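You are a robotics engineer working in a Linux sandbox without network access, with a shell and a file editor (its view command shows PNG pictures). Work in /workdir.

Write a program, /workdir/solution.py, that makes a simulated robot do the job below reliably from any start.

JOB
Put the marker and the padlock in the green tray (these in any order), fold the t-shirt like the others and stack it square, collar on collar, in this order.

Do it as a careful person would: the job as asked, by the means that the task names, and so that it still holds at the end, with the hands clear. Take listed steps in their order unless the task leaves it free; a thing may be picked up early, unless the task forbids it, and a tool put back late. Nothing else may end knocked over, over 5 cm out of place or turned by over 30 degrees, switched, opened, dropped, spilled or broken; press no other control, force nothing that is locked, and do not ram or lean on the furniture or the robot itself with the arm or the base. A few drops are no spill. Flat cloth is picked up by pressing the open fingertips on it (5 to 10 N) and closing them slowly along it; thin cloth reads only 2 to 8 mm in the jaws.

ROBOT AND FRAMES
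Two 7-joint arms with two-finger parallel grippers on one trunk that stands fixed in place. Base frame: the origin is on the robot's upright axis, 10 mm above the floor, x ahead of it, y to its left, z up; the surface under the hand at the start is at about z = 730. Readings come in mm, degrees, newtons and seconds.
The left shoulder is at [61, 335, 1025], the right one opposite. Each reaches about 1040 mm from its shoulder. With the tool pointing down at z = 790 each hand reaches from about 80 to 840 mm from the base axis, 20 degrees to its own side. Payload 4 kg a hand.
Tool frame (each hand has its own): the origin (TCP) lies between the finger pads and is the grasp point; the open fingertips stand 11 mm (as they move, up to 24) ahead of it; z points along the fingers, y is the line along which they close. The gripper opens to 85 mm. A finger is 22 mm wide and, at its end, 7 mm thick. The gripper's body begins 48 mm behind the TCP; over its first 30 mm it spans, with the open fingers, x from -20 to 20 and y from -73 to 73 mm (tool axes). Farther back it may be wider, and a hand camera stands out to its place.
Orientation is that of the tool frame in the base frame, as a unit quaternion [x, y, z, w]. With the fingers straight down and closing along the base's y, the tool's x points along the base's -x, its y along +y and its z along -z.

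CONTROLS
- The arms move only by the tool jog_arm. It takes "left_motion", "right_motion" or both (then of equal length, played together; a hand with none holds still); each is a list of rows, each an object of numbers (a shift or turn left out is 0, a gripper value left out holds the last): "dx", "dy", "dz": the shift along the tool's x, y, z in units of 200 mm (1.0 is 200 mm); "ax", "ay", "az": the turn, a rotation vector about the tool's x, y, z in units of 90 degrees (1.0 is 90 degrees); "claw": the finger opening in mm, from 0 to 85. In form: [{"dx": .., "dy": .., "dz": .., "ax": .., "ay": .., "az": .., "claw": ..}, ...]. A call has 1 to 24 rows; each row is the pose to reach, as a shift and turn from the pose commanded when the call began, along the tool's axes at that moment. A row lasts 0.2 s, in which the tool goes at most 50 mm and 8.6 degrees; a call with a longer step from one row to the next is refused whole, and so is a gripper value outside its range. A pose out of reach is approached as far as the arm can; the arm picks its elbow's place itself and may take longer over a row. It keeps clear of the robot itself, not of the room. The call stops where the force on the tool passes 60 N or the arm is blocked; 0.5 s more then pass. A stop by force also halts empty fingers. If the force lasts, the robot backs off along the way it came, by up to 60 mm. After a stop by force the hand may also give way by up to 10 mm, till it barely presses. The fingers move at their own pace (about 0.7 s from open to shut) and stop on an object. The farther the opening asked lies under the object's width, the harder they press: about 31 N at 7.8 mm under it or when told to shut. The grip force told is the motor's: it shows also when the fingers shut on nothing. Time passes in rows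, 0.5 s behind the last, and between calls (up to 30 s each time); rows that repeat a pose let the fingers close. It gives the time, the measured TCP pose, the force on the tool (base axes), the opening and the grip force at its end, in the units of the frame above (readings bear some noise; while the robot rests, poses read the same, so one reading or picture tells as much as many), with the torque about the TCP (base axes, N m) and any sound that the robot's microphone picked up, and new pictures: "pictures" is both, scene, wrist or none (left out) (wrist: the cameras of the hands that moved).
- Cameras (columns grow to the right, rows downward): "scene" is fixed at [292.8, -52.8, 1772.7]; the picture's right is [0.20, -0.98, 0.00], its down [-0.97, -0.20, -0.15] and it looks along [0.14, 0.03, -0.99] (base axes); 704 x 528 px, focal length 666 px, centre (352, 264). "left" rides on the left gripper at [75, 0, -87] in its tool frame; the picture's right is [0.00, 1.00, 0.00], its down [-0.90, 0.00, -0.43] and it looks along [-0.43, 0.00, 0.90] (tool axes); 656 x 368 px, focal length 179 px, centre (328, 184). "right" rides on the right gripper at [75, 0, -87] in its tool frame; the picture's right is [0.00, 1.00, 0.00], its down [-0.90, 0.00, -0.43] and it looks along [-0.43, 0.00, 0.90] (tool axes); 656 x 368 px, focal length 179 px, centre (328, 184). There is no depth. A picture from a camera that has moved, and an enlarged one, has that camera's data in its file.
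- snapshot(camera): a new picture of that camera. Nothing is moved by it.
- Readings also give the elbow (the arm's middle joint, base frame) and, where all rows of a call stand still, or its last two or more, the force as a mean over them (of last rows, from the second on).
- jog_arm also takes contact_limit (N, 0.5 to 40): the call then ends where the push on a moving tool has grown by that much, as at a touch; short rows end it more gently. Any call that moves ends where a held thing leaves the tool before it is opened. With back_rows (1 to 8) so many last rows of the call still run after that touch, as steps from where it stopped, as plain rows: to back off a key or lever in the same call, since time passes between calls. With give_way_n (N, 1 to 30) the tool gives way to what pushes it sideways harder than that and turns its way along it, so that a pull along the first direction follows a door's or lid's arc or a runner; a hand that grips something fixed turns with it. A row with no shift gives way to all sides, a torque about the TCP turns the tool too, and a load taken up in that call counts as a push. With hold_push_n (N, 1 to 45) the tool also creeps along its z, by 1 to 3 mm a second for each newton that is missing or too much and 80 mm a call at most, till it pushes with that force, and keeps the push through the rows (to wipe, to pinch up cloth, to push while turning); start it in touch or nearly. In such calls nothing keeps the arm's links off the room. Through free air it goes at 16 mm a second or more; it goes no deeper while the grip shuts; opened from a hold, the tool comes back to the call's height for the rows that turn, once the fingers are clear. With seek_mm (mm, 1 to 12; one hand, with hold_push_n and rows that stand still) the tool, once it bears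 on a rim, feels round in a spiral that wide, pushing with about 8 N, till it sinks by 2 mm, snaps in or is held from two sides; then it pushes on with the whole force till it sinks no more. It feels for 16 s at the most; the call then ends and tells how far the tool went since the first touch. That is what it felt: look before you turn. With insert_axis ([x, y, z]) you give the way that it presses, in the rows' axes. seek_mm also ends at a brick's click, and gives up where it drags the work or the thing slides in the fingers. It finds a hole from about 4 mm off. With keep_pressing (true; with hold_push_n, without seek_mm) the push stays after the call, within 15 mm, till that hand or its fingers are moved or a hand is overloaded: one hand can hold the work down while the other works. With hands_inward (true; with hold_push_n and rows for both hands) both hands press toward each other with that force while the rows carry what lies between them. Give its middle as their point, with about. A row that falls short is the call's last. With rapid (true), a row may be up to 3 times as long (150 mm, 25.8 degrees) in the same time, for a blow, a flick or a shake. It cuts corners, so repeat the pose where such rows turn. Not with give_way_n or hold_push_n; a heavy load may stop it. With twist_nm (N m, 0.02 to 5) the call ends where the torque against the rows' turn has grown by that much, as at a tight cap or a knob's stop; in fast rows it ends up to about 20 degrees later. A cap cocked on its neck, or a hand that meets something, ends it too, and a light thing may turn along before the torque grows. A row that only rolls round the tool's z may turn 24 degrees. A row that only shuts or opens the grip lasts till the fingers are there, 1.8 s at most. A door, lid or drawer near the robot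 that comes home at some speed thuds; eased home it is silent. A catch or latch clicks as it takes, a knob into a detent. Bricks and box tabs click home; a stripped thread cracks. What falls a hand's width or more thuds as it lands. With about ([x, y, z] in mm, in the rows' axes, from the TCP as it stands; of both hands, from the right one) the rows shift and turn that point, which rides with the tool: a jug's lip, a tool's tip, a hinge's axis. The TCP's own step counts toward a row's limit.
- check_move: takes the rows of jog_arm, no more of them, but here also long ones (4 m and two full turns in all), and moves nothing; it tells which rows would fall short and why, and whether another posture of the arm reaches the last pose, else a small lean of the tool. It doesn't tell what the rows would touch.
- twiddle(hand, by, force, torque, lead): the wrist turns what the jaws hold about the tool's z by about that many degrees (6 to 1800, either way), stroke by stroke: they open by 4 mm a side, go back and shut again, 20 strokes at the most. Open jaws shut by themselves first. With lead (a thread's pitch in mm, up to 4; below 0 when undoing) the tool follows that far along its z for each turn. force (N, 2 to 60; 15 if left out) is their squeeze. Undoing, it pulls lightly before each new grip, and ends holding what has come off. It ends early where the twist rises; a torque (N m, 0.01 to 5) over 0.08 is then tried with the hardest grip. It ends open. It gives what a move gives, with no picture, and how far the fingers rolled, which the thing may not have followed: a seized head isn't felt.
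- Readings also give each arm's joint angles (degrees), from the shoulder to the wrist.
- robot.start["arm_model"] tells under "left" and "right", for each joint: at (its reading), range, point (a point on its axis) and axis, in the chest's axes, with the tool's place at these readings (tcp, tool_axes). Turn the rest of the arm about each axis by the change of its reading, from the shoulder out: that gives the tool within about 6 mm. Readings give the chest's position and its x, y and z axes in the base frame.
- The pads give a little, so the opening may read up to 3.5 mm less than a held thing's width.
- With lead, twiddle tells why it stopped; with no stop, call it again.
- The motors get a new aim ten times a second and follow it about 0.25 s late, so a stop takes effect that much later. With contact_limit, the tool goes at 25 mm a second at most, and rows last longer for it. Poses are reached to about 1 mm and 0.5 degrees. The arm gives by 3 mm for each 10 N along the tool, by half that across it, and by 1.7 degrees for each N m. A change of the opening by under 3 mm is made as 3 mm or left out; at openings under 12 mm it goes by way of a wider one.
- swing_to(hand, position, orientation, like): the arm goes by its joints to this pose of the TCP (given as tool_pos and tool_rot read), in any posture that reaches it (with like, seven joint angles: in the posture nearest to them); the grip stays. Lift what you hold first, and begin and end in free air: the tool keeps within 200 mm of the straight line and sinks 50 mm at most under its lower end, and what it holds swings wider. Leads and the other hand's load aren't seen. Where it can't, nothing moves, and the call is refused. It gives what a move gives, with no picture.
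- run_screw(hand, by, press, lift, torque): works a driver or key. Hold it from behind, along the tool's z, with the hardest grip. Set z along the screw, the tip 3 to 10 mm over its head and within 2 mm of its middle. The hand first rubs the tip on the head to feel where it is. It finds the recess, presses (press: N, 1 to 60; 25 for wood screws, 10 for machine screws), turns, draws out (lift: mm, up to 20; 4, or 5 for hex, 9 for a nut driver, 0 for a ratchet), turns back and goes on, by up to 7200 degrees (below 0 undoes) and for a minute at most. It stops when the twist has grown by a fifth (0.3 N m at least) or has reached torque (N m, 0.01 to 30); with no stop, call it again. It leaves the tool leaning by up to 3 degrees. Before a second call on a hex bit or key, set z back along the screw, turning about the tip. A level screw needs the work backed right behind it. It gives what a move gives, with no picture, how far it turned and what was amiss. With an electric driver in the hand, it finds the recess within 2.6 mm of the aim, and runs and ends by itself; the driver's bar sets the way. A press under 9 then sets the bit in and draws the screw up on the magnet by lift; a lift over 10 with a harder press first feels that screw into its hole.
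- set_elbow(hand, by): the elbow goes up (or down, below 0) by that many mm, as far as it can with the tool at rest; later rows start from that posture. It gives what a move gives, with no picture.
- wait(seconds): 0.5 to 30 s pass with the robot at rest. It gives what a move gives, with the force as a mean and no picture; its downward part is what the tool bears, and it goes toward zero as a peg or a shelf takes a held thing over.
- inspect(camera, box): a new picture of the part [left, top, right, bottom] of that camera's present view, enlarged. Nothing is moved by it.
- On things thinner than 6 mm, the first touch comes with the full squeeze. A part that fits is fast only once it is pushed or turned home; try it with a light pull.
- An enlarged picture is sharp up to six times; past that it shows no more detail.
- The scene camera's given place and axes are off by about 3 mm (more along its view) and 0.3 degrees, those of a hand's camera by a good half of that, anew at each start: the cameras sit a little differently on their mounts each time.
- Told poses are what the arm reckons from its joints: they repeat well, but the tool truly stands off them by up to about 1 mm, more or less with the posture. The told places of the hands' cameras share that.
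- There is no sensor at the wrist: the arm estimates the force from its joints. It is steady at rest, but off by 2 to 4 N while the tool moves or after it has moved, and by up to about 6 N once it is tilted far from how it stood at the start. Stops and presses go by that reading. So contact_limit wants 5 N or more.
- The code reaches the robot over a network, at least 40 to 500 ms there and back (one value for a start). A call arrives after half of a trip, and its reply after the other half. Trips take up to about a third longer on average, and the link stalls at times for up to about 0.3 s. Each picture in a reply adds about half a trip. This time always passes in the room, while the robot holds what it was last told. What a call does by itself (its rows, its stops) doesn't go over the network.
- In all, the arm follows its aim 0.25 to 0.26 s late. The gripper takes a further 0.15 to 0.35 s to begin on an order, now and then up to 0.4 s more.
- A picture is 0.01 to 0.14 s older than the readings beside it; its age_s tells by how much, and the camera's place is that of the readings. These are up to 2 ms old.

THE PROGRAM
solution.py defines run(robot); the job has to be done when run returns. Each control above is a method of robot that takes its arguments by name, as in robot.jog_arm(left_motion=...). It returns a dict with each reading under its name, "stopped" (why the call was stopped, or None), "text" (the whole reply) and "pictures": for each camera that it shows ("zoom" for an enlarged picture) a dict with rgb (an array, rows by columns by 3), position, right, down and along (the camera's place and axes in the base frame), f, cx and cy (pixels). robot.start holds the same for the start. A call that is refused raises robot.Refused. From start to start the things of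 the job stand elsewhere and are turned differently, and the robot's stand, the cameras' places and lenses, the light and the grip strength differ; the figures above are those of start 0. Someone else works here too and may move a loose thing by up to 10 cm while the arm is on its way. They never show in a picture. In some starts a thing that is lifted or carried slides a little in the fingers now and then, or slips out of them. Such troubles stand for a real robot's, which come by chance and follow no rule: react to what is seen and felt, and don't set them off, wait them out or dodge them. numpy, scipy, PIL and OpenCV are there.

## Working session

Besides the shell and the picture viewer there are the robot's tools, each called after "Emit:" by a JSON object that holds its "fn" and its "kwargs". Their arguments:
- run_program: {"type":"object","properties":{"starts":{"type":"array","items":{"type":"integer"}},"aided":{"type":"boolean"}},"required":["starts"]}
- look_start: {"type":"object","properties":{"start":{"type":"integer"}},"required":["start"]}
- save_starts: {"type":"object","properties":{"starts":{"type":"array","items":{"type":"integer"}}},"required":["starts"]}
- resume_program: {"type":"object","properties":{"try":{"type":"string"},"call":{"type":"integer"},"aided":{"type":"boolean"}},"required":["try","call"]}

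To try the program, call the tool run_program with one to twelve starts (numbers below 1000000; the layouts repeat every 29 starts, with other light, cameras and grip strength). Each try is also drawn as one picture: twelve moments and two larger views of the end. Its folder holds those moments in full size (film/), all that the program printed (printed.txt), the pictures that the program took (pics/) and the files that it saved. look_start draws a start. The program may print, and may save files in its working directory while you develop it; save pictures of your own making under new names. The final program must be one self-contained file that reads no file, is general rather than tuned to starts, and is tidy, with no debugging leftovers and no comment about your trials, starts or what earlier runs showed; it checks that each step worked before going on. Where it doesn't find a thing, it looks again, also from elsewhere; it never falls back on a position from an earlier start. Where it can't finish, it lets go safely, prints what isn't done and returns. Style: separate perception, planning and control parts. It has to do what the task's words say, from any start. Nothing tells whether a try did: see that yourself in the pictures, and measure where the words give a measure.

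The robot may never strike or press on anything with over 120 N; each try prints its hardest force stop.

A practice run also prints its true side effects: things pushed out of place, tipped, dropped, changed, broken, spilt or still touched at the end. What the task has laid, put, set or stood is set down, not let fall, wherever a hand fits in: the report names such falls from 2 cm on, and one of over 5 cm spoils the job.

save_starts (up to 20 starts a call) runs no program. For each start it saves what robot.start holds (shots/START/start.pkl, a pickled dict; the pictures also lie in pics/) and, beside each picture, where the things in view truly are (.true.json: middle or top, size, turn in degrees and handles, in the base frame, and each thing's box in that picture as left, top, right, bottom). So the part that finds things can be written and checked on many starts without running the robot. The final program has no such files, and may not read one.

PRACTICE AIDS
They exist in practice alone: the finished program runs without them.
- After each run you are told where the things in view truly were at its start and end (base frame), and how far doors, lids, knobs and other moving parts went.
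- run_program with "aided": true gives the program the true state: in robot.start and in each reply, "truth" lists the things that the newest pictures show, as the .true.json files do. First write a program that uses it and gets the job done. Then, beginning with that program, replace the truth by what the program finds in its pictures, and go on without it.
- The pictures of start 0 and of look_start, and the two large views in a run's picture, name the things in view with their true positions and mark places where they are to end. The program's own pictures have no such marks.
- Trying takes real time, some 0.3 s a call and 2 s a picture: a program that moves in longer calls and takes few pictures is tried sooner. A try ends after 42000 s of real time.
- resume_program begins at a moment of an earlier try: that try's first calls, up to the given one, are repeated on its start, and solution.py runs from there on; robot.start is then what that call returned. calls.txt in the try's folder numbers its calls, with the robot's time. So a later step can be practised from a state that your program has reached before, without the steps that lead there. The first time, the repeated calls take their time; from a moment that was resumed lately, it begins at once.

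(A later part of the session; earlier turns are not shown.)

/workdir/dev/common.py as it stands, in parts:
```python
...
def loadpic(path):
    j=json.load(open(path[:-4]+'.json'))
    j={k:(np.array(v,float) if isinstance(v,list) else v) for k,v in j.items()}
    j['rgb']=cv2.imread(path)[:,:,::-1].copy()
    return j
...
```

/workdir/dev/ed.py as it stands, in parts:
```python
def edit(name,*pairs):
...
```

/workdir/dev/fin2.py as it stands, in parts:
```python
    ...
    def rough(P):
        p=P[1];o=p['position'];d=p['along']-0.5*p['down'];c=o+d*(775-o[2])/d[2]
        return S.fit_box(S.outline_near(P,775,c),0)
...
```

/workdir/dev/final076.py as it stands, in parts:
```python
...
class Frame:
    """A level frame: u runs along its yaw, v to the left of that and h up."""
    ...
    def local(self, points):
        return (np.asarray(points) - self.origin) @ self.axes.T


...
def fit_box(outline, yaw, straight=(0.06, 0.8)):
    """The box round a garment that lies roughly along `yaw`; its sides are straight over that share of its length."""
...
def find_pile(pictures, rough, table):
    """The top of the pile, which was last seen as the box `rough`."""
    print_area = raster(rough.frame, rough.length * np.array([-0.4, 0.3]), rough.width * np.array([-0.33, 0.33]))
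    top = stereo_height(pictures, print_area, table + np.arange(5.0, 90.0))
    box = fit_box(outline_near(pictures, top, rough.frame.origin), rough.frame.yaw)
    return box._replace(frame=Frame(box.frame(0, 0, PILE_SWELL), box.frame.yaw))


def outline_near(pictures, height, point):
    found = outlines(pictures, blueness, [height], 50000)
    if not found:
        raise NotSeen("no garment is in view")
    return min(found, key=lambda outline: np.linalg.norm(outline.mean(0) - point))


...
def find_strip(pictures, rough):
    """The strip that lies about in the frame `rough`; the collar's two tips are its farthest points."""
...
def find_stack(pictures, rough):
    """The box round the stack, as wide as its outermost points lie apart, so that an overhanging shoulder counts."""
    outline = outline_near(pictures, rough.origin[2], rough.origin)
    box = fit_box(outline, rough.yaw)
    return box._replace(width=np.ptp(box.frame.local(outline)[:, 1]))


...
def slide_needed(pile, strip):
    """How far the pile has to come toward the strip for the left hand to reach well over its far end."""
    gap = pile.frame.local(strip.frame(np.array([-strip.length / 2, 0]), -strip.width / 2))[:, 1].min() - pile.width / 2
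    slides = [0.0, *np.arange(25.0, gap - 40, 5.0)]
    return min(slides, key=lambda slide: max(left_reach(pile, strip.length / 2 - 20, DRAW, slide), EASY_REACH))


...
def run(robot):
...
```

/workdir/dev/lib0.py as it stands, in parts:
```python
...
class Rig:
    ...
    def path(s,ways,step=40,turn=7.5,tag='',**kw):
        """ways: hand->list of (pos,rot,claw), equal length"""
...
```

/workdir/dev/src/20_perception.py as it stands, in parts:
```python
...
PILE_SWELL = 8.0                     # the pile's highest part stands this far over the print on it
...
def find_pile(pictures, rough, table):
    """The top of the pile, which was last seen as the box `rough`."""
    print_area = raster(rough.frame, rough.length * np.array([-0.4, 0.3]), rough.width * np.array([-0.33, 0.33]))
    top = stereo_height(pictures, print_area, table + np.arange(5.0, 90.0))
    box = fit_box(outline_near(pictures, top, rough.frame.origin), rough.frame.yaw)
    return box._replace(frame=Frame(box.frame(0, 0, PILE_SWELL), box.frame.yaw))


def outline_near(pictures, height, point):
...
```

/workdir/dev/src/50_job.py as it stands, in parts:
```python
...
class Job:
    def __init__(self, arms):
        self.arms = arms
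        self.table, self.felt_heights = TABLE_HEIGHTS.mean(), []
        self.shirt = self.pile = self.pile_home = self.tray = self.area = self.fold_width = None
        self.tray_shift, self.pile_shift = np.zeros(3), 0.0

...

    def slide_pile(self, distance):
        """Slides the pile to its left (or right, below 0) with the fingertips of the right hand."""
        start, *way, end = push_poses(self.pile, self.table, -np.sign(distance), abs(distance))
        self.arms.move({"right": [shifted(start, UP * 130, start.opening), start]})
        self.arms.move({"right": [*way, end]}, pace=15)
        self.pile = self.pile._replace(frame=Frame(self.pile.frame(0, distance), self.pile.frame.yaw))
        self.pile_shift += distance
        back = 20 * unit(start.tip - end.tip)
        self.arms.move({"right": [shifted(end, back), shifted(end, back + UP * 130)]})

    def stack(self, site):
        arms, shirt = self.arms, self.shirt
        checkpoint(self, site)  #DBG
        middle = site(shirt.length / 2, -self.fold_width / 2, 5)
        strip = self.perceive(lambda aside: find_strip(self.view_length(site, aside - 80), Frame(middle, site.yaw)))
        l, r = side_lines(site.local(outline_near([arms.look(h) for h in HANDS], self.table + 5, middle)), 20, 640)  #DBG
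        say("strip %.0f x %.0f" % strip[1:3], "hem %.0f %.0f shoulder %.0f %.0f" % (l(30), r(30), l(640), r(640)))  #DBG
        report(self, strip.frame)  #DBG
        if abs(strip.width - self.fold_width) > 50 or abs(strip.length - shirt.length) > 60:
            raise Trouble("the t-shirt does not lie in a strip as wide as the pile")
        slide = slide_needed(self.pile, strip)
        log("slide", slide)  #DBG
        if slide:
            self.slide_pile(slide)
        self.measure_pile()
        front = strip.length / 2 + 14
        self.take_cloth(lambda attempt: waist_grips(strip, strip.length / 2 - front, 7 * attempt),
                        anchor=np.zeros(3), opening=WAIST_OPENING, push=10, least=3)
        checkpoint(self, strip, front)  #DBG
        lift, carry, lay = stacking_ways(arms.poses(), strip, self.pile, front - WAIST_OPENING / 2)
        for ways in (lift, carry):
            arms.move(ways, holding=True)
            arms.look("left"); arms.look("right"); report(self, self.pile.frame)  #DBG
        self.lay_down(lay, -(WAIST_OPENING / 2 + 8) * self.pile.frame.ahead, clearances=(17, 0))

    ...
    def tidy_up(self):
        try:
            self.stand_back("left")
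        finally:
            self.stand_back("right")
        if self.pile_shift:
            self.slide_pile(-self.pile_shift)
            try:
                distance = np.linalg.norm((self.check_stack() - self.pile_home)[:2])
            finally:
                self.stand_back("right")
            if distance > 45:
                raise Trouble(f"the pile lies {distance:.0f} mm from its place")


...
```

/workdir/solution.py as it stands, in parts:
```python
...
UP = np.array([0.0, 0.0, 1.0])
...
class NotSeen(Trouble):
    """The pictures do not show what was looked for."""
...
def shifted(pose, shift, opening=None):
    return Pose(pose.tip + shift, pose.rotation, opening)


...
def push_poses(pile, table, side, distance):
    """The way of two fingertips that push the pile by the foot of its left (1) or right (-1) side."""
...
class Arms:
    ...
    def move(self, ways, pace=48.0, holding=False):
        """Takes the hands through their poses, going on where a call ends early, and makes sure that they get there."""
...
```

```bash
cd /workdir && cat > dev/lag.py <<'E'
import sys,glob;sys.path[:0]=['dev','.']
from common import *
import final076 as S
from multiprocessing import Pool
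def one(run):
    cv2.setNumThreads(1)
    LL=sorted(glob.glob(run+'/pics/*_left.png'));L=LL[-1];R=sorted(glob.glob(run+'/pics/*_right.png'))
    ld=lambda f:dict(loadpic(f),opening=85)
    def pl(fs):
        b=[ld(f) for f in fs];p=b[1];o=p['position'];d=p['along']-0.5*p['down'];c=o+d*(775-o[2])/d[2]
        return S.find_pile(b,S.fit_box(S.outline_near(b,775,c),0),735)
    R=[f for f in R if not f.endswith('000_right.png')]
    bf=[f for f in R if f<L]
    p0=pl(R[3:5]);p1=pl(bf[-2:]);sp=[ld(LL[-2]),ld(bf[-3])]
    c=(sp[0]['position']+sp[1]['position'])/2;c[2]=p1.frame.origin[2]-38
    strip=S.find_strip(sp,S.Frame(c,-4));sl=S.slide_needed(p0,strip)
    af=[f for f in R if f>L]
    s=''
    if len(af)>=4:
        top=S.Frame(p1.frame(0,0,8),p1.frame.yaw)
        a=S.find_stack([ld(f) for f in af[:2]],top);b=S.find_stack([ld(f) for f in af[2:4]],S.Frame(top(0,-sl),top.yaw))
        s='back %s dyaw %.1f end %s'%(a.frame.local(b.frame.origin)[:2].round(),b.frame.yaw-a.frame.yaw,p0.frame.local(b.frame.origin)[:2].round())
    return '%s slide %.0f got %s dyaw %.1f %s'%(run[-3:],sl,p0.frame.local(p1.frame.origin)[:2].round(),p1.frame.yaw-p0.frame.yaw,s)
print('\n'.join(Pool(4).map(one,sorted(sum([glob.glob(f'runs/{a}*') for a in sys.argv[1:]],[])))))
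E
python dev/lag.py 075 076_start55
```

```text
536 slide 105 got [ -2. 101.] dyaw 2.3 back [   2. -108.] dyaw -0.2 end [11. -7.]
537 slide 190 got [ -2. 191.] dyaw 2.3 back [   0. -196.] dyaw 0.0 end [13. -3.]
538 slide 170 got [ -3. 171.] dyaw 2.2 back [   8. -177.] dyaw 0.7 end [11. -7.]
539 slide 125 got [ -6. 130.] dyaw 2.7 back [   1. -127.] dyaw -0.6 end [6. 4.]
540 slide 235 got [ -5. 235.] dyaw 2.6 back [  -8. -241.] dyaw -0.1 end [14. -1.]
541 slide 195 got [ -3. 201.] dyaw 2.6 back [   1. -206.] dyaw -0.1 end [16. -3.]
542 slide 90 got [-1. 89.] dyaw 1.4 back [  4. -90.] dyaw -0.1 end [ 5. -1.]
543 slide 120 got [ -3. 123.] dyaw 2.4 back [   3. -126.] dyaw 0.0 end [11. -1.]
544 slide 255 got [ -1. 258.] dyaw 2.4 back [   2. -261.] dyaw 0.4 end [15. -3.]
545 slide 90 got [-3. 93.] dyaw 2.3 back [ -1. -94.] dyaw -0.3 end [4. 1.]
546 slide 120 got [ -4. 121.] dyaw 2.3 back [  -3. -129.] dyaw -0.4 end [ 8. -2.]
547 slide 250 got [ -2. 251.] dyaw 2.2 back [  -7. -257.] dyaw 0.1 end [11. -2.]
550 slide 210 got [ -6. 212.] dyaw 2.4 back [  -1. -218.] dyaw -0.1 end [ 7. -4.]
551 slide 275 got [ -3. 276.] dyaw 2.4 back [  -5. -283.] dyaw -0.1 end [14. -3.]
552 slide 265 got [ -3. 270.] dyaw 2.3 back [   1. -270.] dyaw 0.8 end [14.  3.]
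553 slide 240 got [ -1. 245.] dyaw 2.2 back [  12. -243.] dyaw 0.6 end [15. -2.]
554 slide 250 got [ -8. 254.] dyaw 3.0 back [   4. -254.] dyaw 1.1 end [17.  1.]
555 slide 260 got [ -3. 261.] dyaw 2.2 back [  -2. -268.] dyaw 0.4 end [11. -5.]
556 slide 160 got [ -4. 163.] dyaw 2.8 back [  -3. -163.] dyaw 0.1 end [8. 2.]
557 slide 155 got [ -4. 159.] dyaw 2.5 back [   4. -159.] dyaw 0.4 end [14.  1.]
558 slide 75 got [-2. 79.] dyaw 1.2 back [  7. -79.] dyaw 1.1 end [ 3. -4.]
559 slide 210 got [ -4. 212.] dyaw 2.2 back [   2. -215.] dyaw -0.0 end [10. -2.]
```

```bash
cd /workdir && cat > /tmp/e.py <<'E'
import sys;sys.path.insert(0,'dev')
from ed import edit
edit('50_job.py',
("self.tray_shift, self.pile_shift = np.zeros(3), 0.0","self.tray_shift, self.pile_was_slid = np.zeros(3), False"),
("    def slide_pile(self, distance):","        back = 20",'''    def slide_pile(self, shift):
        """Slides the pile sideways with the fingertips of the right hand."""
        start, *way, end = push_poses(self.pile, self.table, shift)
        self.arms.move({"right": [shifted(start, UP * 130, start.opening), start]})
        self.arms.move({"right": [*way, end]}, pace=15)
        self.pile = self.pile._replace(frame=Frame(self.pile.frame.origin + shift, self.pile.frame.yaw))
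        self.pile_was_slid = True
'''),
("            self.slide_pile(slide)\n","            self.slide_pile(slide * self.pile.frame.left)\n"),
("""        if self.pile_shift:
            self.slide_pile(-self.pile_shift)
""","""        if self.pile_was_slid:
            self.slide_pile((self.pile_home - self.pile.frame.origin) * [1, 1, 0])
"""))
edit('20_perception.py',
("""rough.frame.origin), rough.frame.yaw)
    return box._replace(frame=Frame(box.frame(0, 0, PILE_SWELL)""","""rough.frame.origin), rough.frame.yaw)
    if max(abs(box.length - rough.length), abs(box.width - rough.width)) > 60:
        raise NotSeen("the pile's outline does not show")
    return box._replace(frame=Frame(box.frame(0, 0, PILE_SWELL)"""))
E
python /tmp/e.py && python dev/final.py && cp solution.py dev/final083.py && grep -n "pile_shift\|slide_pile" solution.py
```

```text
undefined set()
unused {None, '__call__', '__init__', 'run', '_'}
1220 lines; long: []
1133:    def slide_pile(self, shift):
1151:            self.slide_pile(slide * self.pile.frame.left)
1197:            self.slide_pile((self.pile_home - self.pile.frame.origin) * [1, 1, 0])
```

Emit:
{"fn": "run_program", "kwargs": {"starts": [548,664,693,722,983]}}

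```text
start 548: the program ran to its end; ended at 260 s after 107 calls; force stops 0; side effects: none; picture: runs/083_start548/film.png
truly, at the start (base frame, mm): marker middle [496.0, 68.0, 758.0], turned -16.0 degrees; finds top [659.0, 134.0, 752.0], turned -86.0 degrees; padlock middle [438.0, 209.0, 756.0], turned 79.0 degrees; blue t-shirt middle [820.0, -246.0, 751.0], its own corners (two of the hem, then the upper outer ends) [[471.0, -519.0, 750.0], [437.0, -23.0, 750.0], [978.0, 127.0, 750.0], [1027.0, -595.0, 750.0]], the middle of its top edge [1133.0, -225.0, 750.0], 100% lying open; green tray middle [659.0, 134.0, 763.0], turned -86.0 degrees
truly, at the end (base frame, mm): marker middle [706.0, 125.0, 762.0], turned -87.0 degrees; finds top [660.0, 133.0, 752.0], turned -86.0 degrees; padlock middle [644.0, 164.0, 760.0], turned 4.0 degrees; blue t-shirt middle [636.0, -721.0, 803.0], its own corners (two of the hem, then the upper outer ends) [[766.0, -688.0, 790.0], [787.0, -790.0, 797.0], [724.0, -713.0, 820.0], [708.0, -743.0, 798.0]], the middle of its top edge [810.0, -713.0, 789.0], 27% lying open
Trying again: the jaws read 0.0 mm, which is not the padlock.

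start 664: the program ran to its end; ended at 227 s after 99 calls; force stops 0; side effects: none; picture: runs/083_start664/film.png
truly, at the start (base frame, mm): marker middle [496.0, 68.0, 758.0], turned -16.0 degrees; finds top [659.0, 134.0, 752.0], turned -86.0 degrees; padlock middle [438.0, 209.0, 756.0], turned 79.0 degrees; blue t-shirt middle [820.0, -246.0, 751.0], its own corners (two of the hem, then the upper outer ends) [[471.0, -519.0, 750.0], [437.0, -23.0, 750.0], [978.0, 127.0, 750.0], [1027.0, -595.0, 750.0]], the middle of its top edge [1133.0, -225.0, 750.0], 100% lying open; green tray middle [659.0, 134.0, 763.0], turned -86.0 degrees
truly, at the end (base frame, mm): marker middle [641.0, 122.0, 762.0], turned -86.0 degrees; finds top [660.0, 134.0, 752.0], turned -86.0 degrees; padlock middle [675.0, 175.0, 760.0], turned 4.0 degrees; blue t-shirt middle [641.0, -719.0, 802.0], its own corners (two of the hem, then the upper outer ends) [[773.0, -679.0, 796.0], [781.0, -755.0, 807.0], [736.0, -687.0, 816.0], [714.0, -684.0, 800.0]], the middle of its top edge [812.0, -729.0, 789.0], 28% lying open

start 693: the program ran to its end; ended at 214 s after 98 calls; force stops 0; side effects: none; picture: runs/083_start693/film.png
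truly, at the start (base frame, mm): marker middle [496.0, 68.0, 758.0], turned -16.0 degrees; finds top [659.0, 134.0, 752.0], turned -86.0 degrees; padlock middle [438.0, 209.0, 756.0], turned 79.0 degrees; blue t-shirt middle [820.0, -246.0, 751.0], its own corners (two of the hem, then the upper outer ends) [[471.0, -519.0, 750.0], [437.0, -23.0, 750.0], [978.0, 127.0, 750.0], [1027.0, -595.0, 750.0]], the middle of its top edge [1133.0, -225.0, 750.0], 100% lying open; green tray middle [659.0, 134.0, 763.0], turned -86.0 degrees
truly, at the end (base frame, mm): marker middle [634.0, 123.0, 762.0], turned -87.0 degrees; finds top [659.0, 134.0, 752.0], turned -86.0 degrees; padlock middle [670.0, 176.0, 760.0], turned 4.0 degrees; blue t-shirt middle [632.0, -721.0, 803.0], its own corners (two of the hem, then the upper outer ends) [[758.0, -712.0, 791.0], [779.0, -747.0, 796.0], [722.0, -691.0, 818.0], [734.0, -729.0, 803.0]], the middle of its top edge [807.0, -710.0, 789.0], 27% lying open

start 722: the program ran to its end; ended at 236 s after 100 calls; force stops 0; side effects: none; picture: runs/083_start722/film.png
truly, at the start (base frame, mm): marker middle [496.0, 68.0, 758.0], turned -16.0 degrees; finds top [659.0, 134.0, 752.0], turned -86.0 degrees; padlock middle [438.0, 209.0, 756.0], turned 79.0 degrees; blue t-shirt middle [820.0, -246.0, 751.0], its own corners (two of the hem, then the upper outer ends) [[471.0, -519.0, 750.0], [437.0, -23.0, 750.0], [978.0, 127.0, 750.0], [1027.0, -595.0, 750.0]], the middle of its top edge [1133.0, -225.0, 750.0], 100% lying open; green tray middle [659.0, 134.0, 763.0], turned -86.0 degrees
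truly, at the end (base frame, mm): marker middle [648.0, 125.0, 762.0], turned -86.0 degrees; finds top [660.0, 134.0, 752.0], turned -86.0 degrees; padlock middle [674.0, 176.0, 760.0], turned 4.0 degrees; blue t-shirt middle [643.0, -723.0, 802.0], its own corners (two of the hem, then the upper outer ends) [[773.0, -683.0, 809.0], [797.0, -764.0, 792.0], [739.0, -722.0, 811.0], [731.0, -744.0, 793.0]], the middle of its top edge [817.0, -708.0, 789.0], 27% lying open

start 983: the program ran to its end; ended at 226 s after 99 calls; force stops 0; side effects: none; picture: runs/083_start983/film.png
truly, at the start (base frame, mm): marker middle [496.0, 68.0, 758.0], turned -16.0 degrees; finds top [659.0, 134.0, 752.0], turned -86.0 degrees; padlock middle [438.0, 209.0, 756.0], turned 79.0 degrees; blue t-shirt middle [820.0, -246.0, 750.0], its own corners (two of the hem, then the upper outer ends) [[471.0, -519.0, 750.0], [437.0, -23.0, 750.0], [978.0, 127.0, 750.0], [1027.0, -595.0, 749.0]], the middle of its top edge [1133.0, -225.0, 750.0], 100% lying open; green tray middle [659.0, 134.0, 763.0], turned -86.0 degrees
truly, at the end (base frame, mm): marker middle [636.0, 122.0, 762.0], turned -86.0 degrees; finds top [659.0, 134.0, 752.0], turned -86.0 degrees; padlock middle [671.0, 174.0, 760.0], turned 4.0 degrees; blue t-shirt middle [629.0, -729.0, 802.0], its own corners (two of the hem, then the upper outer ends) [[772.0, -690.0, 791.0], [771.0, -766.0, 799.0], [716.0, -696.0, 819.0], [713.0, -745.0, 793.0]], the middle of its top edge [806.0, -711.0, 789.0], 26% lying open
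```

```bash
cd /workdir && python dev/fin4.py 083
```

```text
548 strip w 262 collar  -6 pyaw  2 | over L 12 R  6 far 14 | collar   0 span 150
664 strip w 268 collar  -9 pyaw  5 | over L  1 R 23 far 10 | collar -27 span 153
693 strip w 261 collar  -9 pyaw  5 | over L 18 R  3 far  9 | collar  -2 span 149
722 strip w 265 collar  -9 pyaw  6 | over L 12 R 12 far 11 | collar  -7 span 149
983 strip w 265 collar   2 pyaw  5 | over L  1 R 12 far  9 | collar  -1 span 151
```

View /workdir/out/o.png

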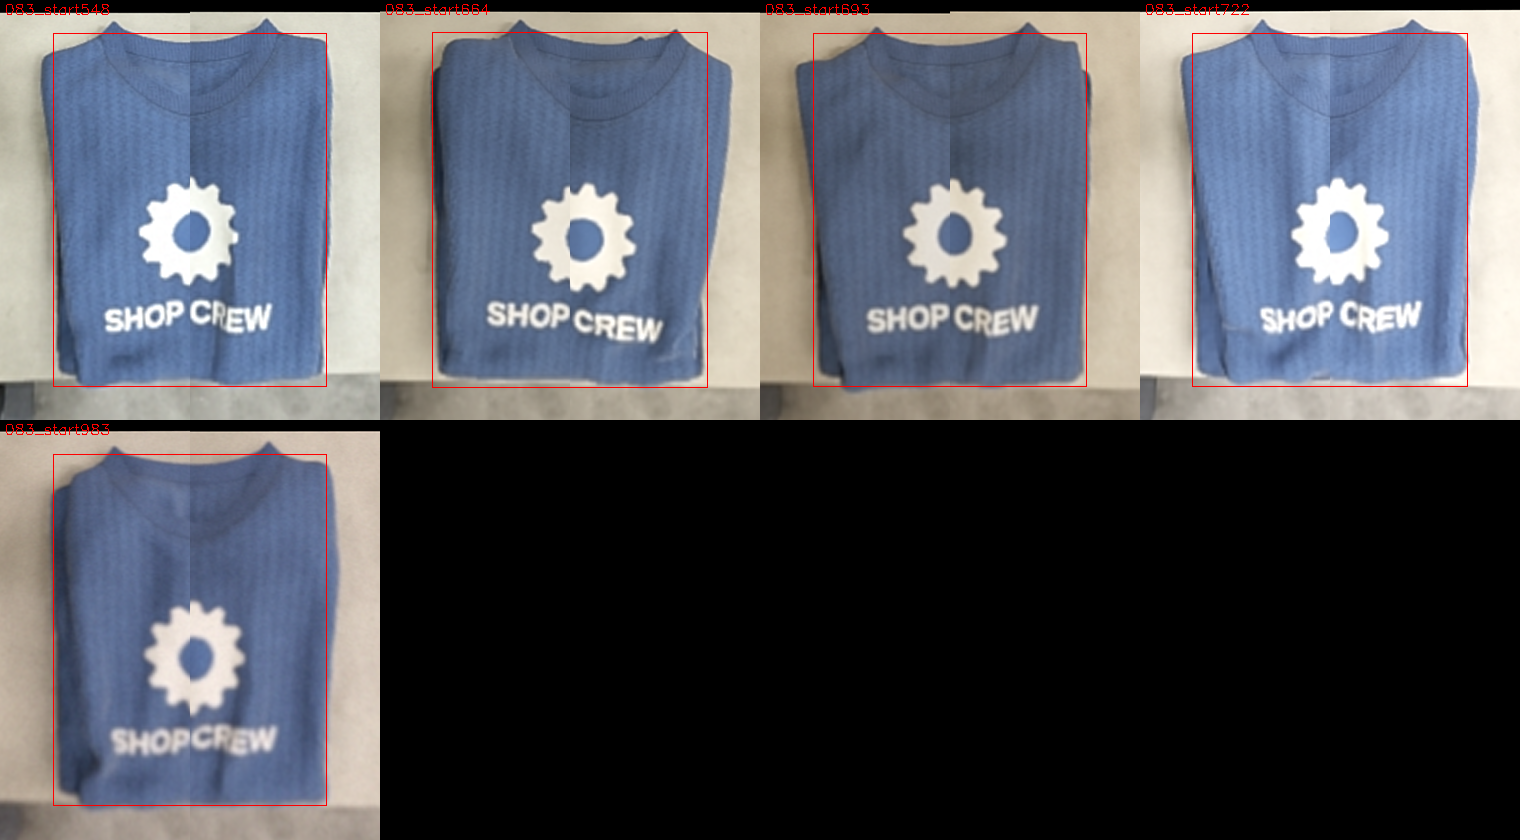

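Emit:
{"fn": "run_program", "kwargs": {"starts": [560,561,562,563,564,565,566,567,568,569,570,571]}}

```text
start 560: the program ran to its end; ended at 202 s after 97 calls; force stops 0; side effects: none; picture: runs/084_start560/film.png
truly, at the start (base frame, mm): marker middle [336.0, 145.0, 746.0], turned -19.0 degrees; finds top [475.0, 200.0, 740.0], turned -91.0 degrees; padlock middle [356.0, 383.0, 744.0], turned 61.0 degrees; blue t-shirt middle [602.0, -193.0, 738.0], its own corners (two of the hem, then the upper outer ends) [[229.0, -434.0, 738.0], [240.0, 64.0, 738.0], [792.0, 165.0, 738.0], [776.0, -559.0, 738.0]], the middle of its top edge [915.0, -200.0, 738.0], 100% lying open; green tray middle [475.0, 200.0, 751.0], turned -91.0 degrees
truly, at the end (base frame, mm): marker middle [442.0, 188.0, 750.0], turned -90.0 degrees; finds top [474.0, 200.0, 740.0], turned -92.0 degrees; padlock middle [487.0, 240.0, 748.0], turned -2.0 degrees; blue t-shirt middle [389.0, -648.0, 790.0], its own corners (two of the hem, then the upper outer ends) [[534.0, -620.0, 786.0], [522.0, -693.0, 795.0], [467.0, -605.0, 808.0], [470.0, -665.0, 783.0]], the middle of its top edge [563.0, -629.0, 777.0], 26% lying open; green tray middle [474.0, 200.0, 751.0], turned -92.0 degrees; folded blue t-shirt middle [398.0, -642.0, 766.0], turned -86.0 degrees; folded blue t-shirt middle [413.0, -635.0, 745.0], turned -87.0 degrees

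start 561: the program ran to its end; ended at 216 s after 97 calls; force stops 0; side effects: none; picture: runs/084_start561/film.png
truly, at the start (base frame, mm): marker middle [359.0, 257.0, 753.0], turned 29.0 degrees; finds top [536.0, 299.0, 747.0], turned -89.0 degrees; padlock middle [346.0, 422.0, 751.0], turned -177.0 degrees; blue t-shirt middle [680.0, -88.0, 746.0], its own corners (two of the hem, then the upper outer ends) [[319.0, -345.0, 745.0], [308.0, 152.0, 745.0], [854.0, 278.0, 745.0], [871.0, -446.0, 745.0]], the middle of its top edge [993.0, -81.0, 745.0], 100% lying open; green tray middle [536.0, 299.0, 758.0], turned -89.0 degrees
truly, at the end (base frame, mm): marker middle [512.0, 289.0, 757.0], turned -88.0 degrees; finds top [537.0, 299.0, 747.0], turned -89.0 degrees; padlock middle [552.0, 337.0, 755.0], turned -179.0 degrees; blue t-shirt middle [480.0, -537.0, 798.0], its own corners (two of the hem, then the upper outer ends) [[631.0, -486.0, 784.0], [649.0, -607.0, 787.0], [567.0, -508.0, 807.0], [544.0, -522.0, 793.0]], the middle of its top edge [658.0, -531.0, 784.0], 26% lying open; folded blue t-shirt middle [491.0, -532.0, 773.0], turned -86.0 degrees; folded blue t-shirt middle [507.0, -530.0, 753.0], turned -88.0 degrees; green tray middle [537.0, 299.0, 758.0], turned -89.0 degrees

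start 562: the program ran to its end; ended at 218 s after 97 calls; force stops 0; side effects: none; picture: runs/084_start562/film.png
truly, at the start (base frame, mm): marker middle [388.0, 97.0, 759.0], turned 15.0 degrees; finds top [527.0, 163.0, 753.0], turned -90.0 degrees; padlock middle [376.0, 218.0, 757.0], turned -2.0 degrees; blue t-shirt middle [661.0, -228.0, 751.0], its own corners (two of the hem, then the upper outer ends) [[293.0, -475.0, 751.0], [295.0, 22.0, 751.0], [845.0, 134.0, 751.0], [842.0, -590.0, 750.0]], the middle of its top edge [974.0, -229.0, 751.0], 100% lying open; green tray middle [527.0, 163.0, 764.0], turned -90.0 degrees
truly, at the end (base frame, mm): marker middle [506.0, 154.0, 763.0], turned -90.0 degrees; finds top [527.0, 163.0, 753.0], turned -90.0 degrees; padlock middle [543.0, 204.0, 761.0], turned 0.0 degrees; blue t-shirt middle [450.0, -686.0, 803.0], its own corners (two of the hem, then the upper outer ends) [[589.0, -652.0, 797.0], [607.0, -719.0, 793.0], [512.0, -640.0, 804.0], [531.0, -724.0, 806.0]], the middle of its top edge [626.0, -678.0, 790.0], 25% lying open; green tray middle [527.0, 163.0, 764.0], turned -90.0 degrees; folded blue t-shirt middle [459.0, -680.0, 778.0], turned -87.0 degrees

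start 563: the program ran to its end; ended at 233 s after 97 calls; force stops 0; side effects: none; picture: runs/084_start563/film.png
truly, at the start (base frame, mm): marker middle [387.0, 86.0, 740.0], turned -10.0 degrees; finds top [530.0, 196.0, 735.0], turned -86.0 degrees; padlock middle [394.0, 204.0, 739.0], turned 47.0 degrees; blue t-shirt middle [692.0, -183.0, 733.0], its own corners (two of the hem, then the upper outer ends) [[342.0, -457.0, 733.0], [308.0, 40.0, 733.0], [849.0, 190.0, 732.0], [898.0, -532.0, 732.0]], the middle of its top edge [1004.0, -162.0, 733.0], 100% lying open; green tray middle [530.0, 196.0, 746.0], turned -86.0 degrees
truly, at the end (base frame, mm): marker middle [505.0, 184.0, 744.0], turned -86.0 degrees; finds top [530.0, 196.0, 735.0], turned -86.0 degrees; padlock middle [539.0, 239.0, 743.0], turned 3.0 degrees; blue t-shirt middle [513.0, -629.0, 785.0], its own corners (two of the hem, then the upper outer ends) [[657.0, -584.0, 773.0], [668.0, -663.0, 789.0], [574.0, -565.0, 793.0], [597.0, -650.0, 779.0]], the middle of its top edge [685.0, -604.0, 772.0], 26% lying open; green tray middle [530.0, 196.0, 746.0], turned -86.0 degrees; folded blue t-shirt middle [523.0, -631.0, 760.0], turned -83.0 degrees

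start 564: the program ran to its end; ended at 225 s after 106 calls; force stops 0; side effects: none; picture: runs/084_start564/film.png
truly, at the start (base frame, mm): marker middle [386.0, 181.0, 751.0], turned -18.0 degrees; finds top [532.0, 221.0, 746.0], turned -94.0 degrees; padlock middle [321.0, 267.0, 750.0], turned -151.0 degrees; blue t-shirt middle [637.0, -178.0, 744.0], its own corners (two of the hem, then the upper outer ends) [[252.0, -398.0, 744.0], [290.0, 98.0, 744.0], [847.0, 170.0, 743.0], [792.0, -552.0, 743.0]], the middle of its top edge [950.0, -201.0, 743.0], 100% lying open; green tray middle [532.0, 221.0, 757.0], turned -94.0 degrees
truly, at the end (base frame, mm): marker middle [562.0, 210.0, 755.0], turned -98.0 degrees; finds top [532.0, 221.0, 746.0], turned -94.0 degrees; padlock middle [522.0, 265.0, 754.0], turned 176.0 degrees; blue t-shirt middle [392.0, -605.0, 797.0], its own corners (two of the hem, then the upper outer ends) [[541.0, -604.0, 797.0], [552.0, -653.0, 786.0], [463.0, -554.0, 800.0], [461.0, -659.0, 794.0]], the middle of its top edge [568.0, -602.0, 783.0], 25% lying open; folded blue t-shirt middle [402.0, -599.0, 771.0], turned -91.0 degrees; green tray middle [532.0, 221.0, 757.0], turned -94.0 degrees; folded blue t-shirt middle [417.0, -595.0, 751.0], turned -92.0 degrees
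Trying again: the jaws read 64.0 mm, which is not the padlock.

start 565: the program ran to its end; ended at 233 s after 97 calls; force stops 0; side effects: none; picture: runs/084_start565/film.png
truly, at the start (base frame, mm): marker middle [323.0, 224.0, 741.0], turned 7.0 degrees; finds top [474.0, 264.0, 736.0], turned -90.0 degrees; padlock middle [301.0, 327.0, 740.0], turned -73.0 degrees; blue t-shirt middle [606.0, -127.0, 734.0], its own corners (two of the hem, then the upper outer ends) [[237.0, -373.0, 734.0], [240.0, 125.0, 734.0], [791.0, 234.0, 733.0], [785.0, -490.0, 733.0]], the middle of its top edge [919.0, -129.0, 734.0], 100% lying open; green tray middle [474.0, 264.0, 747.0], turned -90.0 degrees
truly, at the end (base frame, mm): marker middle [448.0, 253.0, 745.0], turned -90.0 degrees; finds top [474.0, 264.0, 736.0], turned -90.0 degrees; padlock middle [487.0, 304.0, 744.0], turned -180.0 degrees; blue t-shirt middle [395.0, -568.0, 786.0], its own corners (two of the hem, then the upper outer ends) [[526.0, -547.0, 773.0], [554.0, -599.0, 777.0], [463.0, -514.0, 796.0], [487.0, -565.0, 788.0]], the middle of its top edge [570.0, -567.0, 773.0], 26% lying open; folded blue t-shirt middle [404.0, -564.0, 761.0], turned -86.0 degrees; folded blue t-shirt middle [419.0, -559.0, 741.0], turned -88.0 degrees; green tray middle [474.0, 264.0, 747.0], turned -90.0 degrees

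start 566: the program ran to its end; ended at 225 s after 97 calls; force stops 0; side effects: none; picture: runs/084_start566/film.png
truly, at the start (base frame, mm): marker middle [319.0, 109.0, 758.0], turned 14.0 degrees; finds top [495.0, 196.0, 752.0], turned -90.0 degrees; padlock middle [355.0, 235.0, 756.0], turned -97.0 degrees; blue t-shirt middle [631.0, -194.0, 750.0], its own corners (two of the hem, then the upper outer ends) [[264.0, -443.0, 750.0], [263.0, 54.0, 750.0], [812.0, 169.0, 750.0], [814.0, -555.0, 750.0]], the middle of its top edge [944.0, -193.0, 750.0], 100% lying open; green tray middle [495.0, 196.0, 763.0], turned -90.0 degrees
truly, at the end (base frame, mm): marker middle [470.0, 181.0, 762.0], turned -90.0 degrees; finds top [495.0, 196.0, 752.0], turned -90.0 degrees; padlock middle [510.0, 234.0, 760.0], turned 179.0 degrees; blue t-shirt middle [423.0, -632.0, 801.0], its own corners (two of the hem, then the upper outer ends) [[557.0, -616.0, 797.0], [593.0, -698.0, 792.0], [494.0, -576.0, 816.0], [500.0, -676.0, 801.0]], the middle of its top edge [593.0, -614.0, 789.0], 26% lying open; green tray middle [495.0, 196.0, 763.0], turned -90.0 degrees; folded blue t-shirt middle [431.0, -631.0, 778.0], turned -88.0 degrees; folded blue t-shirt middle [447.0, -628.0, 757.0], turned -89.0 degrees

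start 567: the program ran to its end; ended at 240 s after 102 calls; force stops 0; side effects: none; picture: runs/084_start567/film.png
truly, at the start (base frame, mm): marker middle [352.0, 183.0, 741.0], turned 27.0 degrees; finds top [504.0, 232.0, 736.0], turned -83.0 degrees; padlock middle [318.0, 302.0, 740.0], turned -59.0 degrees; blue t-shirt middle [683.0, -140.0, 734.0], its own corners (two of the hem, then the upper outer ends) [[347.0, -430.0, 734.0], [290.0, 64.0, 734.0], [822.0, 241.0, 733.0], [906.0, -479.0, 733.0]], the middle of its top edge [994.0, -104.0, 734.0], 100% lying open; green tray middle [504.0, 232.0, 747.0], turned -83.0 degrees
truly, at the end (base frame, mm): marker middle [479.0, 218.0, 746.0], turned -83.0 degrees; finds top [504.0, 231.0, 736.0], turned -83.0 degrees; padlock middle [513.0, 270.0, 744.0], turned -174.0 degrees; blue t-shirt middle [523.0, -623.0, 786.0], its own corners (two of the hem, then the upper outer ends) [[663.0, -571.0, 773.0], [650.0, -629.0, 789.0], [579.0, -553.0, 793.0], [599.0, -657.0, 783.0]], the middle of its top edge [695.0, -587.0, 773.0], 26% lying open; green tray middle [504.0, 232.0, 747.0], turned -83.0 degrees; folded blue t-shirt middle [533.0, -619.0, 761.0], turned -79.0 degrees

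start 568: the program ran to its end; ended at 229 s after 97 calls; force stops 0; side effects: none; picture: runs/084_start568/film.png
truly, at the start (base frame, mm): marker middle [328.0, 239.0, 758.0], turned 13.0 degrees; finds top [493.0, 263.0, 752.0], turned -91.0 degrees; padlock middle [359.0, 375.0, 756.0], turned -24.0 degrees; blue t-shirt middle [625.0, -128.0, 751.0], its own corners (two of the hem, then the upper outer ends) [[255.0, -374.0, 750.0], [260.0, 124.0, 750.0], [810.0, 232.0, 750.0], [803.0, -492.0, 750.0]], the middle of its top edge [938.0, -131.0, 750.0], 100% lying open; green tray middle [493.0, 263.0, 763.0], turned -91.0 degrees
truly, at the end (base frame, mm): marker middle [472.0, 254.0, 762.0], turned -90.0 degrees; finds top [494.0, 263.0, 752.0], turned -91.0 degrees; padlock middle [511.0, 297.0, 760.0], turned 0.0 degrees; blue t-shirt middle [407.0, -578.0, 802.0], its own corners (two of the hem, then the upper outer ends) [[547.0, -539.0, 789.0], [564.0, -615.0, 792.0], [477.0, -527.0, 812.0], [491.0, -596.0, 800.0]], the middle of its top edge [583.0, -568.0, 789.0], 26% lying open; folded blue t-shirt middle [415.0, -575.0, 778.0], turned -88.0 degrees; folded blue t-shirt middle [430.0, -572.0, 758.0], turned -89.0 degrees; green tray middle [494.0, 263.0, 763.0], turned -91.0 degrees

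start 569: the program ran to its end; ended at 212 s after 97 calls; force stops 0; side effects: none; picture: runs/084_start569/film.png
truly, at the start (base frame, mm): marker middle [376.0, 141.0, 746.0], turned -8.0 degrees; finds top [575.0, 166.0, 740.0], turned -95.0 degrees; padlock middle [433.0, 232.0, 744.0], turned 7.0 degrees; blue t-shirt middle [673.0, -235.0, 738.0], its own corners (two of the hem, then the upper outer ends) [[285.0, -448.0, 738.0], [331.0, 47.0, 738.0], [888.0, 109.0, 738.0], [821.0, -612.0, 738.0]], the middle of its top edge [985.0, -264.0, 738.0], 100% lying open; green tray middle [575.0, 166.0, 751.0], turned -95.0 degrees
truly, at the end (base frame, mm): marker middle [546.0, 156.0, 750.0], turned -95.0 degrees; finds top [574.0, 166.0, 740.0], turned -95.0 degrees; padlock middle [590.0, 204.0, 748.0], turned -5.0 degrees; blue t-shirt middle [424.0, -671.0, 791.0], its own corners (two of the hem, then the upper outer ends) [[593.0, -629.0, 777.0], [579.0, -744.0, 780.0], [489.0, -616.0, 797.0], [498.0, -693.0, 782.0]], the middle of its top edge [596.0, -670.0, 777.0], 25% lying open; green tray middle [574.0, 166.0, 751.0], turned -95.0 degrees; folded blue t-shirt middle [435.0, -671.0, 766.0], turned -92.0 degrees

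start 570: the program ran to its end; ended at 214 s after 97 calls; force stops 0; side effects: none; picture: runs/084_start570/film.png
truly, at the start (base frame, mm): marker middle [318.0, 107.0, 757.0], turned 1.0 degrees; finds top [492.0, 190.0, 752.0], turned -86.0 degrees; padlock middle [294.0, 210.0, 756.0], turned 17.0 degrees; blue t-shirt middle [654.0, -190.0, 750.0], its own corners (two of the hem, then the upper outer ends) [[304.0, -463.0, 750.0], [270.0, 33.0, 750.0], [811.0, 184.0, 749.0], [860.0, -539.0, 749.0]], the middle of its top edge [966.0, -168.0, 749.0], 100% lying open; green tray middle [492.0, 190.0, 763.0], turned -86.0 degrees
truly, at the end (base frame, mm): marker middle [464.0, 178.0, 762.0], turned -86.0 degrees; finds top [491.0, 190.0, 752.0], turned -86.0 degrees; padlock middle [501.0, 231.0, 760.0], turned 3.0 degrees; blue t-shirt middle [478.0, -647.0, 801.0], its own corners (two of the hem, then the upper outer ends) [[617.0, -603.0, 795.0], [627.0, -706.0, 811.0], [560.0, -617.0, 814.0], [552.0, -676.0, 795.0]], the middle of its top edge [649.0, -620.0, 789.0], 26% lying open; green tray middle [491.0, 190.0, 763.0], turned -86.0 degrees; folded blue t-shirt middle [488.0, -643.0, 777.0], turned -83.0 degrees; folded blue t-shirt middle [502.0, -638.0, 757.0], turned -84.0 degrees

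start 571: the program ran to its end; ended at 214 s after 97 calls; force stops 0; side effects: none; picture: runs/084_start571/film.png
truly, at the start (base frame, mm): marker middle [336.0, 228.0, 758.0], turned -22.0 degrees; finds top [488.0, 278.0, 753.0], turned -92.0 degrees; padlock middle [347.0, 387.0, 757.0], turned -110.0 degrees; blue t-shirt middle [607.0, -117.0, 751.0], its own corners (two of the hem, then the upper outer ends) [[230.0, -351.0, 750.0], [250.0, 146.0, 750.0], [804.0, 237.0, 750.0], [774.0, -487.0, 750.0]], the middle of its top edge [920.0, -130.0, 750.0], 100% lying open; green tray middle [488.0, 278.0, 764.0], turned -92.0 degrees
truly, at the end (base frame, mm): marker middle [463.0, 269.0, 762.0], turned -92.0 degrees; finds top [488.0, 278.0, 753.0], turned -92.0 degrees; padlock middle [506.0, 322.0, 761.0], turned 178.0 degrees; blue t-shirt middle [378.0, -552.0, 802.0], its own corners (two of the hem, then the upper outer ends) [[509.0, -523.0, 794.0], [542.0, -626.0, 793.0], [448.0, -503.0, 816.0], [457.0, -579.0, 804.0]], the middle of its top edge [551.0, -547.0, 789.0], 26% lying open; folded blue t-shirt middle [387.0, -553.0, 778.0], turned -89.0 degrees; folded blue t-shirt middle [402.0, -550.0, 758.0], turned -91.0 degrees; green tray middle [488.0, 278.0, 764.0], turned -92.0 degrees
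```

```bash
cd /workdir && python dev/fin4.py 084
```

```text
560 strip w 253 collar  -0 pyaw  4 | over L  1 R  6 far  5 | collar   3 span 152
561 strip w 260 collar  -7 pyaw  3 | over L  1 R 13 far 11 | collar  -6 span 152
562 strip w 257 collar  -0 pyaw  2 | over L  0 R  3 far 10 | collar  -3 span 152
563 strip w 252 collar   2 pyaw  6 | over L  1 R  1 far  7 | collar  10 span 150
564 strip w 254 collar  -1 pyaw -1 | over L  1 R  1 far  9 | collar  -3 span 152
565 strip w 259 collar  -2 pyaw  3 | over L  1 R  5 far  9 | collar -11 span 152
566 strip w 257 collar   1 pyaw  2 | over L  3 R  2 far 10 | collar  15 span 148
567 strip w 258 collar  -0 pyaw 10 | over L  2 R  1 far  9 | collar   4 span 150
568 strip w 258 collar   3 pyaw  2 | over L  1 R  7 far 12 | collar   2 span 152
569 strip w 254 collar   0 pyaw -2 | over L  1 R  2 far  6 | collar   5 span 150
570 strip w 261 collar  -1 pyaw  6 | over L  2 R  3 far  6 | collar   4 span 152
571 strip w 257 collar  -5 pyaw  1 | over L  5 R  3 far  8 | collar   5 span 150
```

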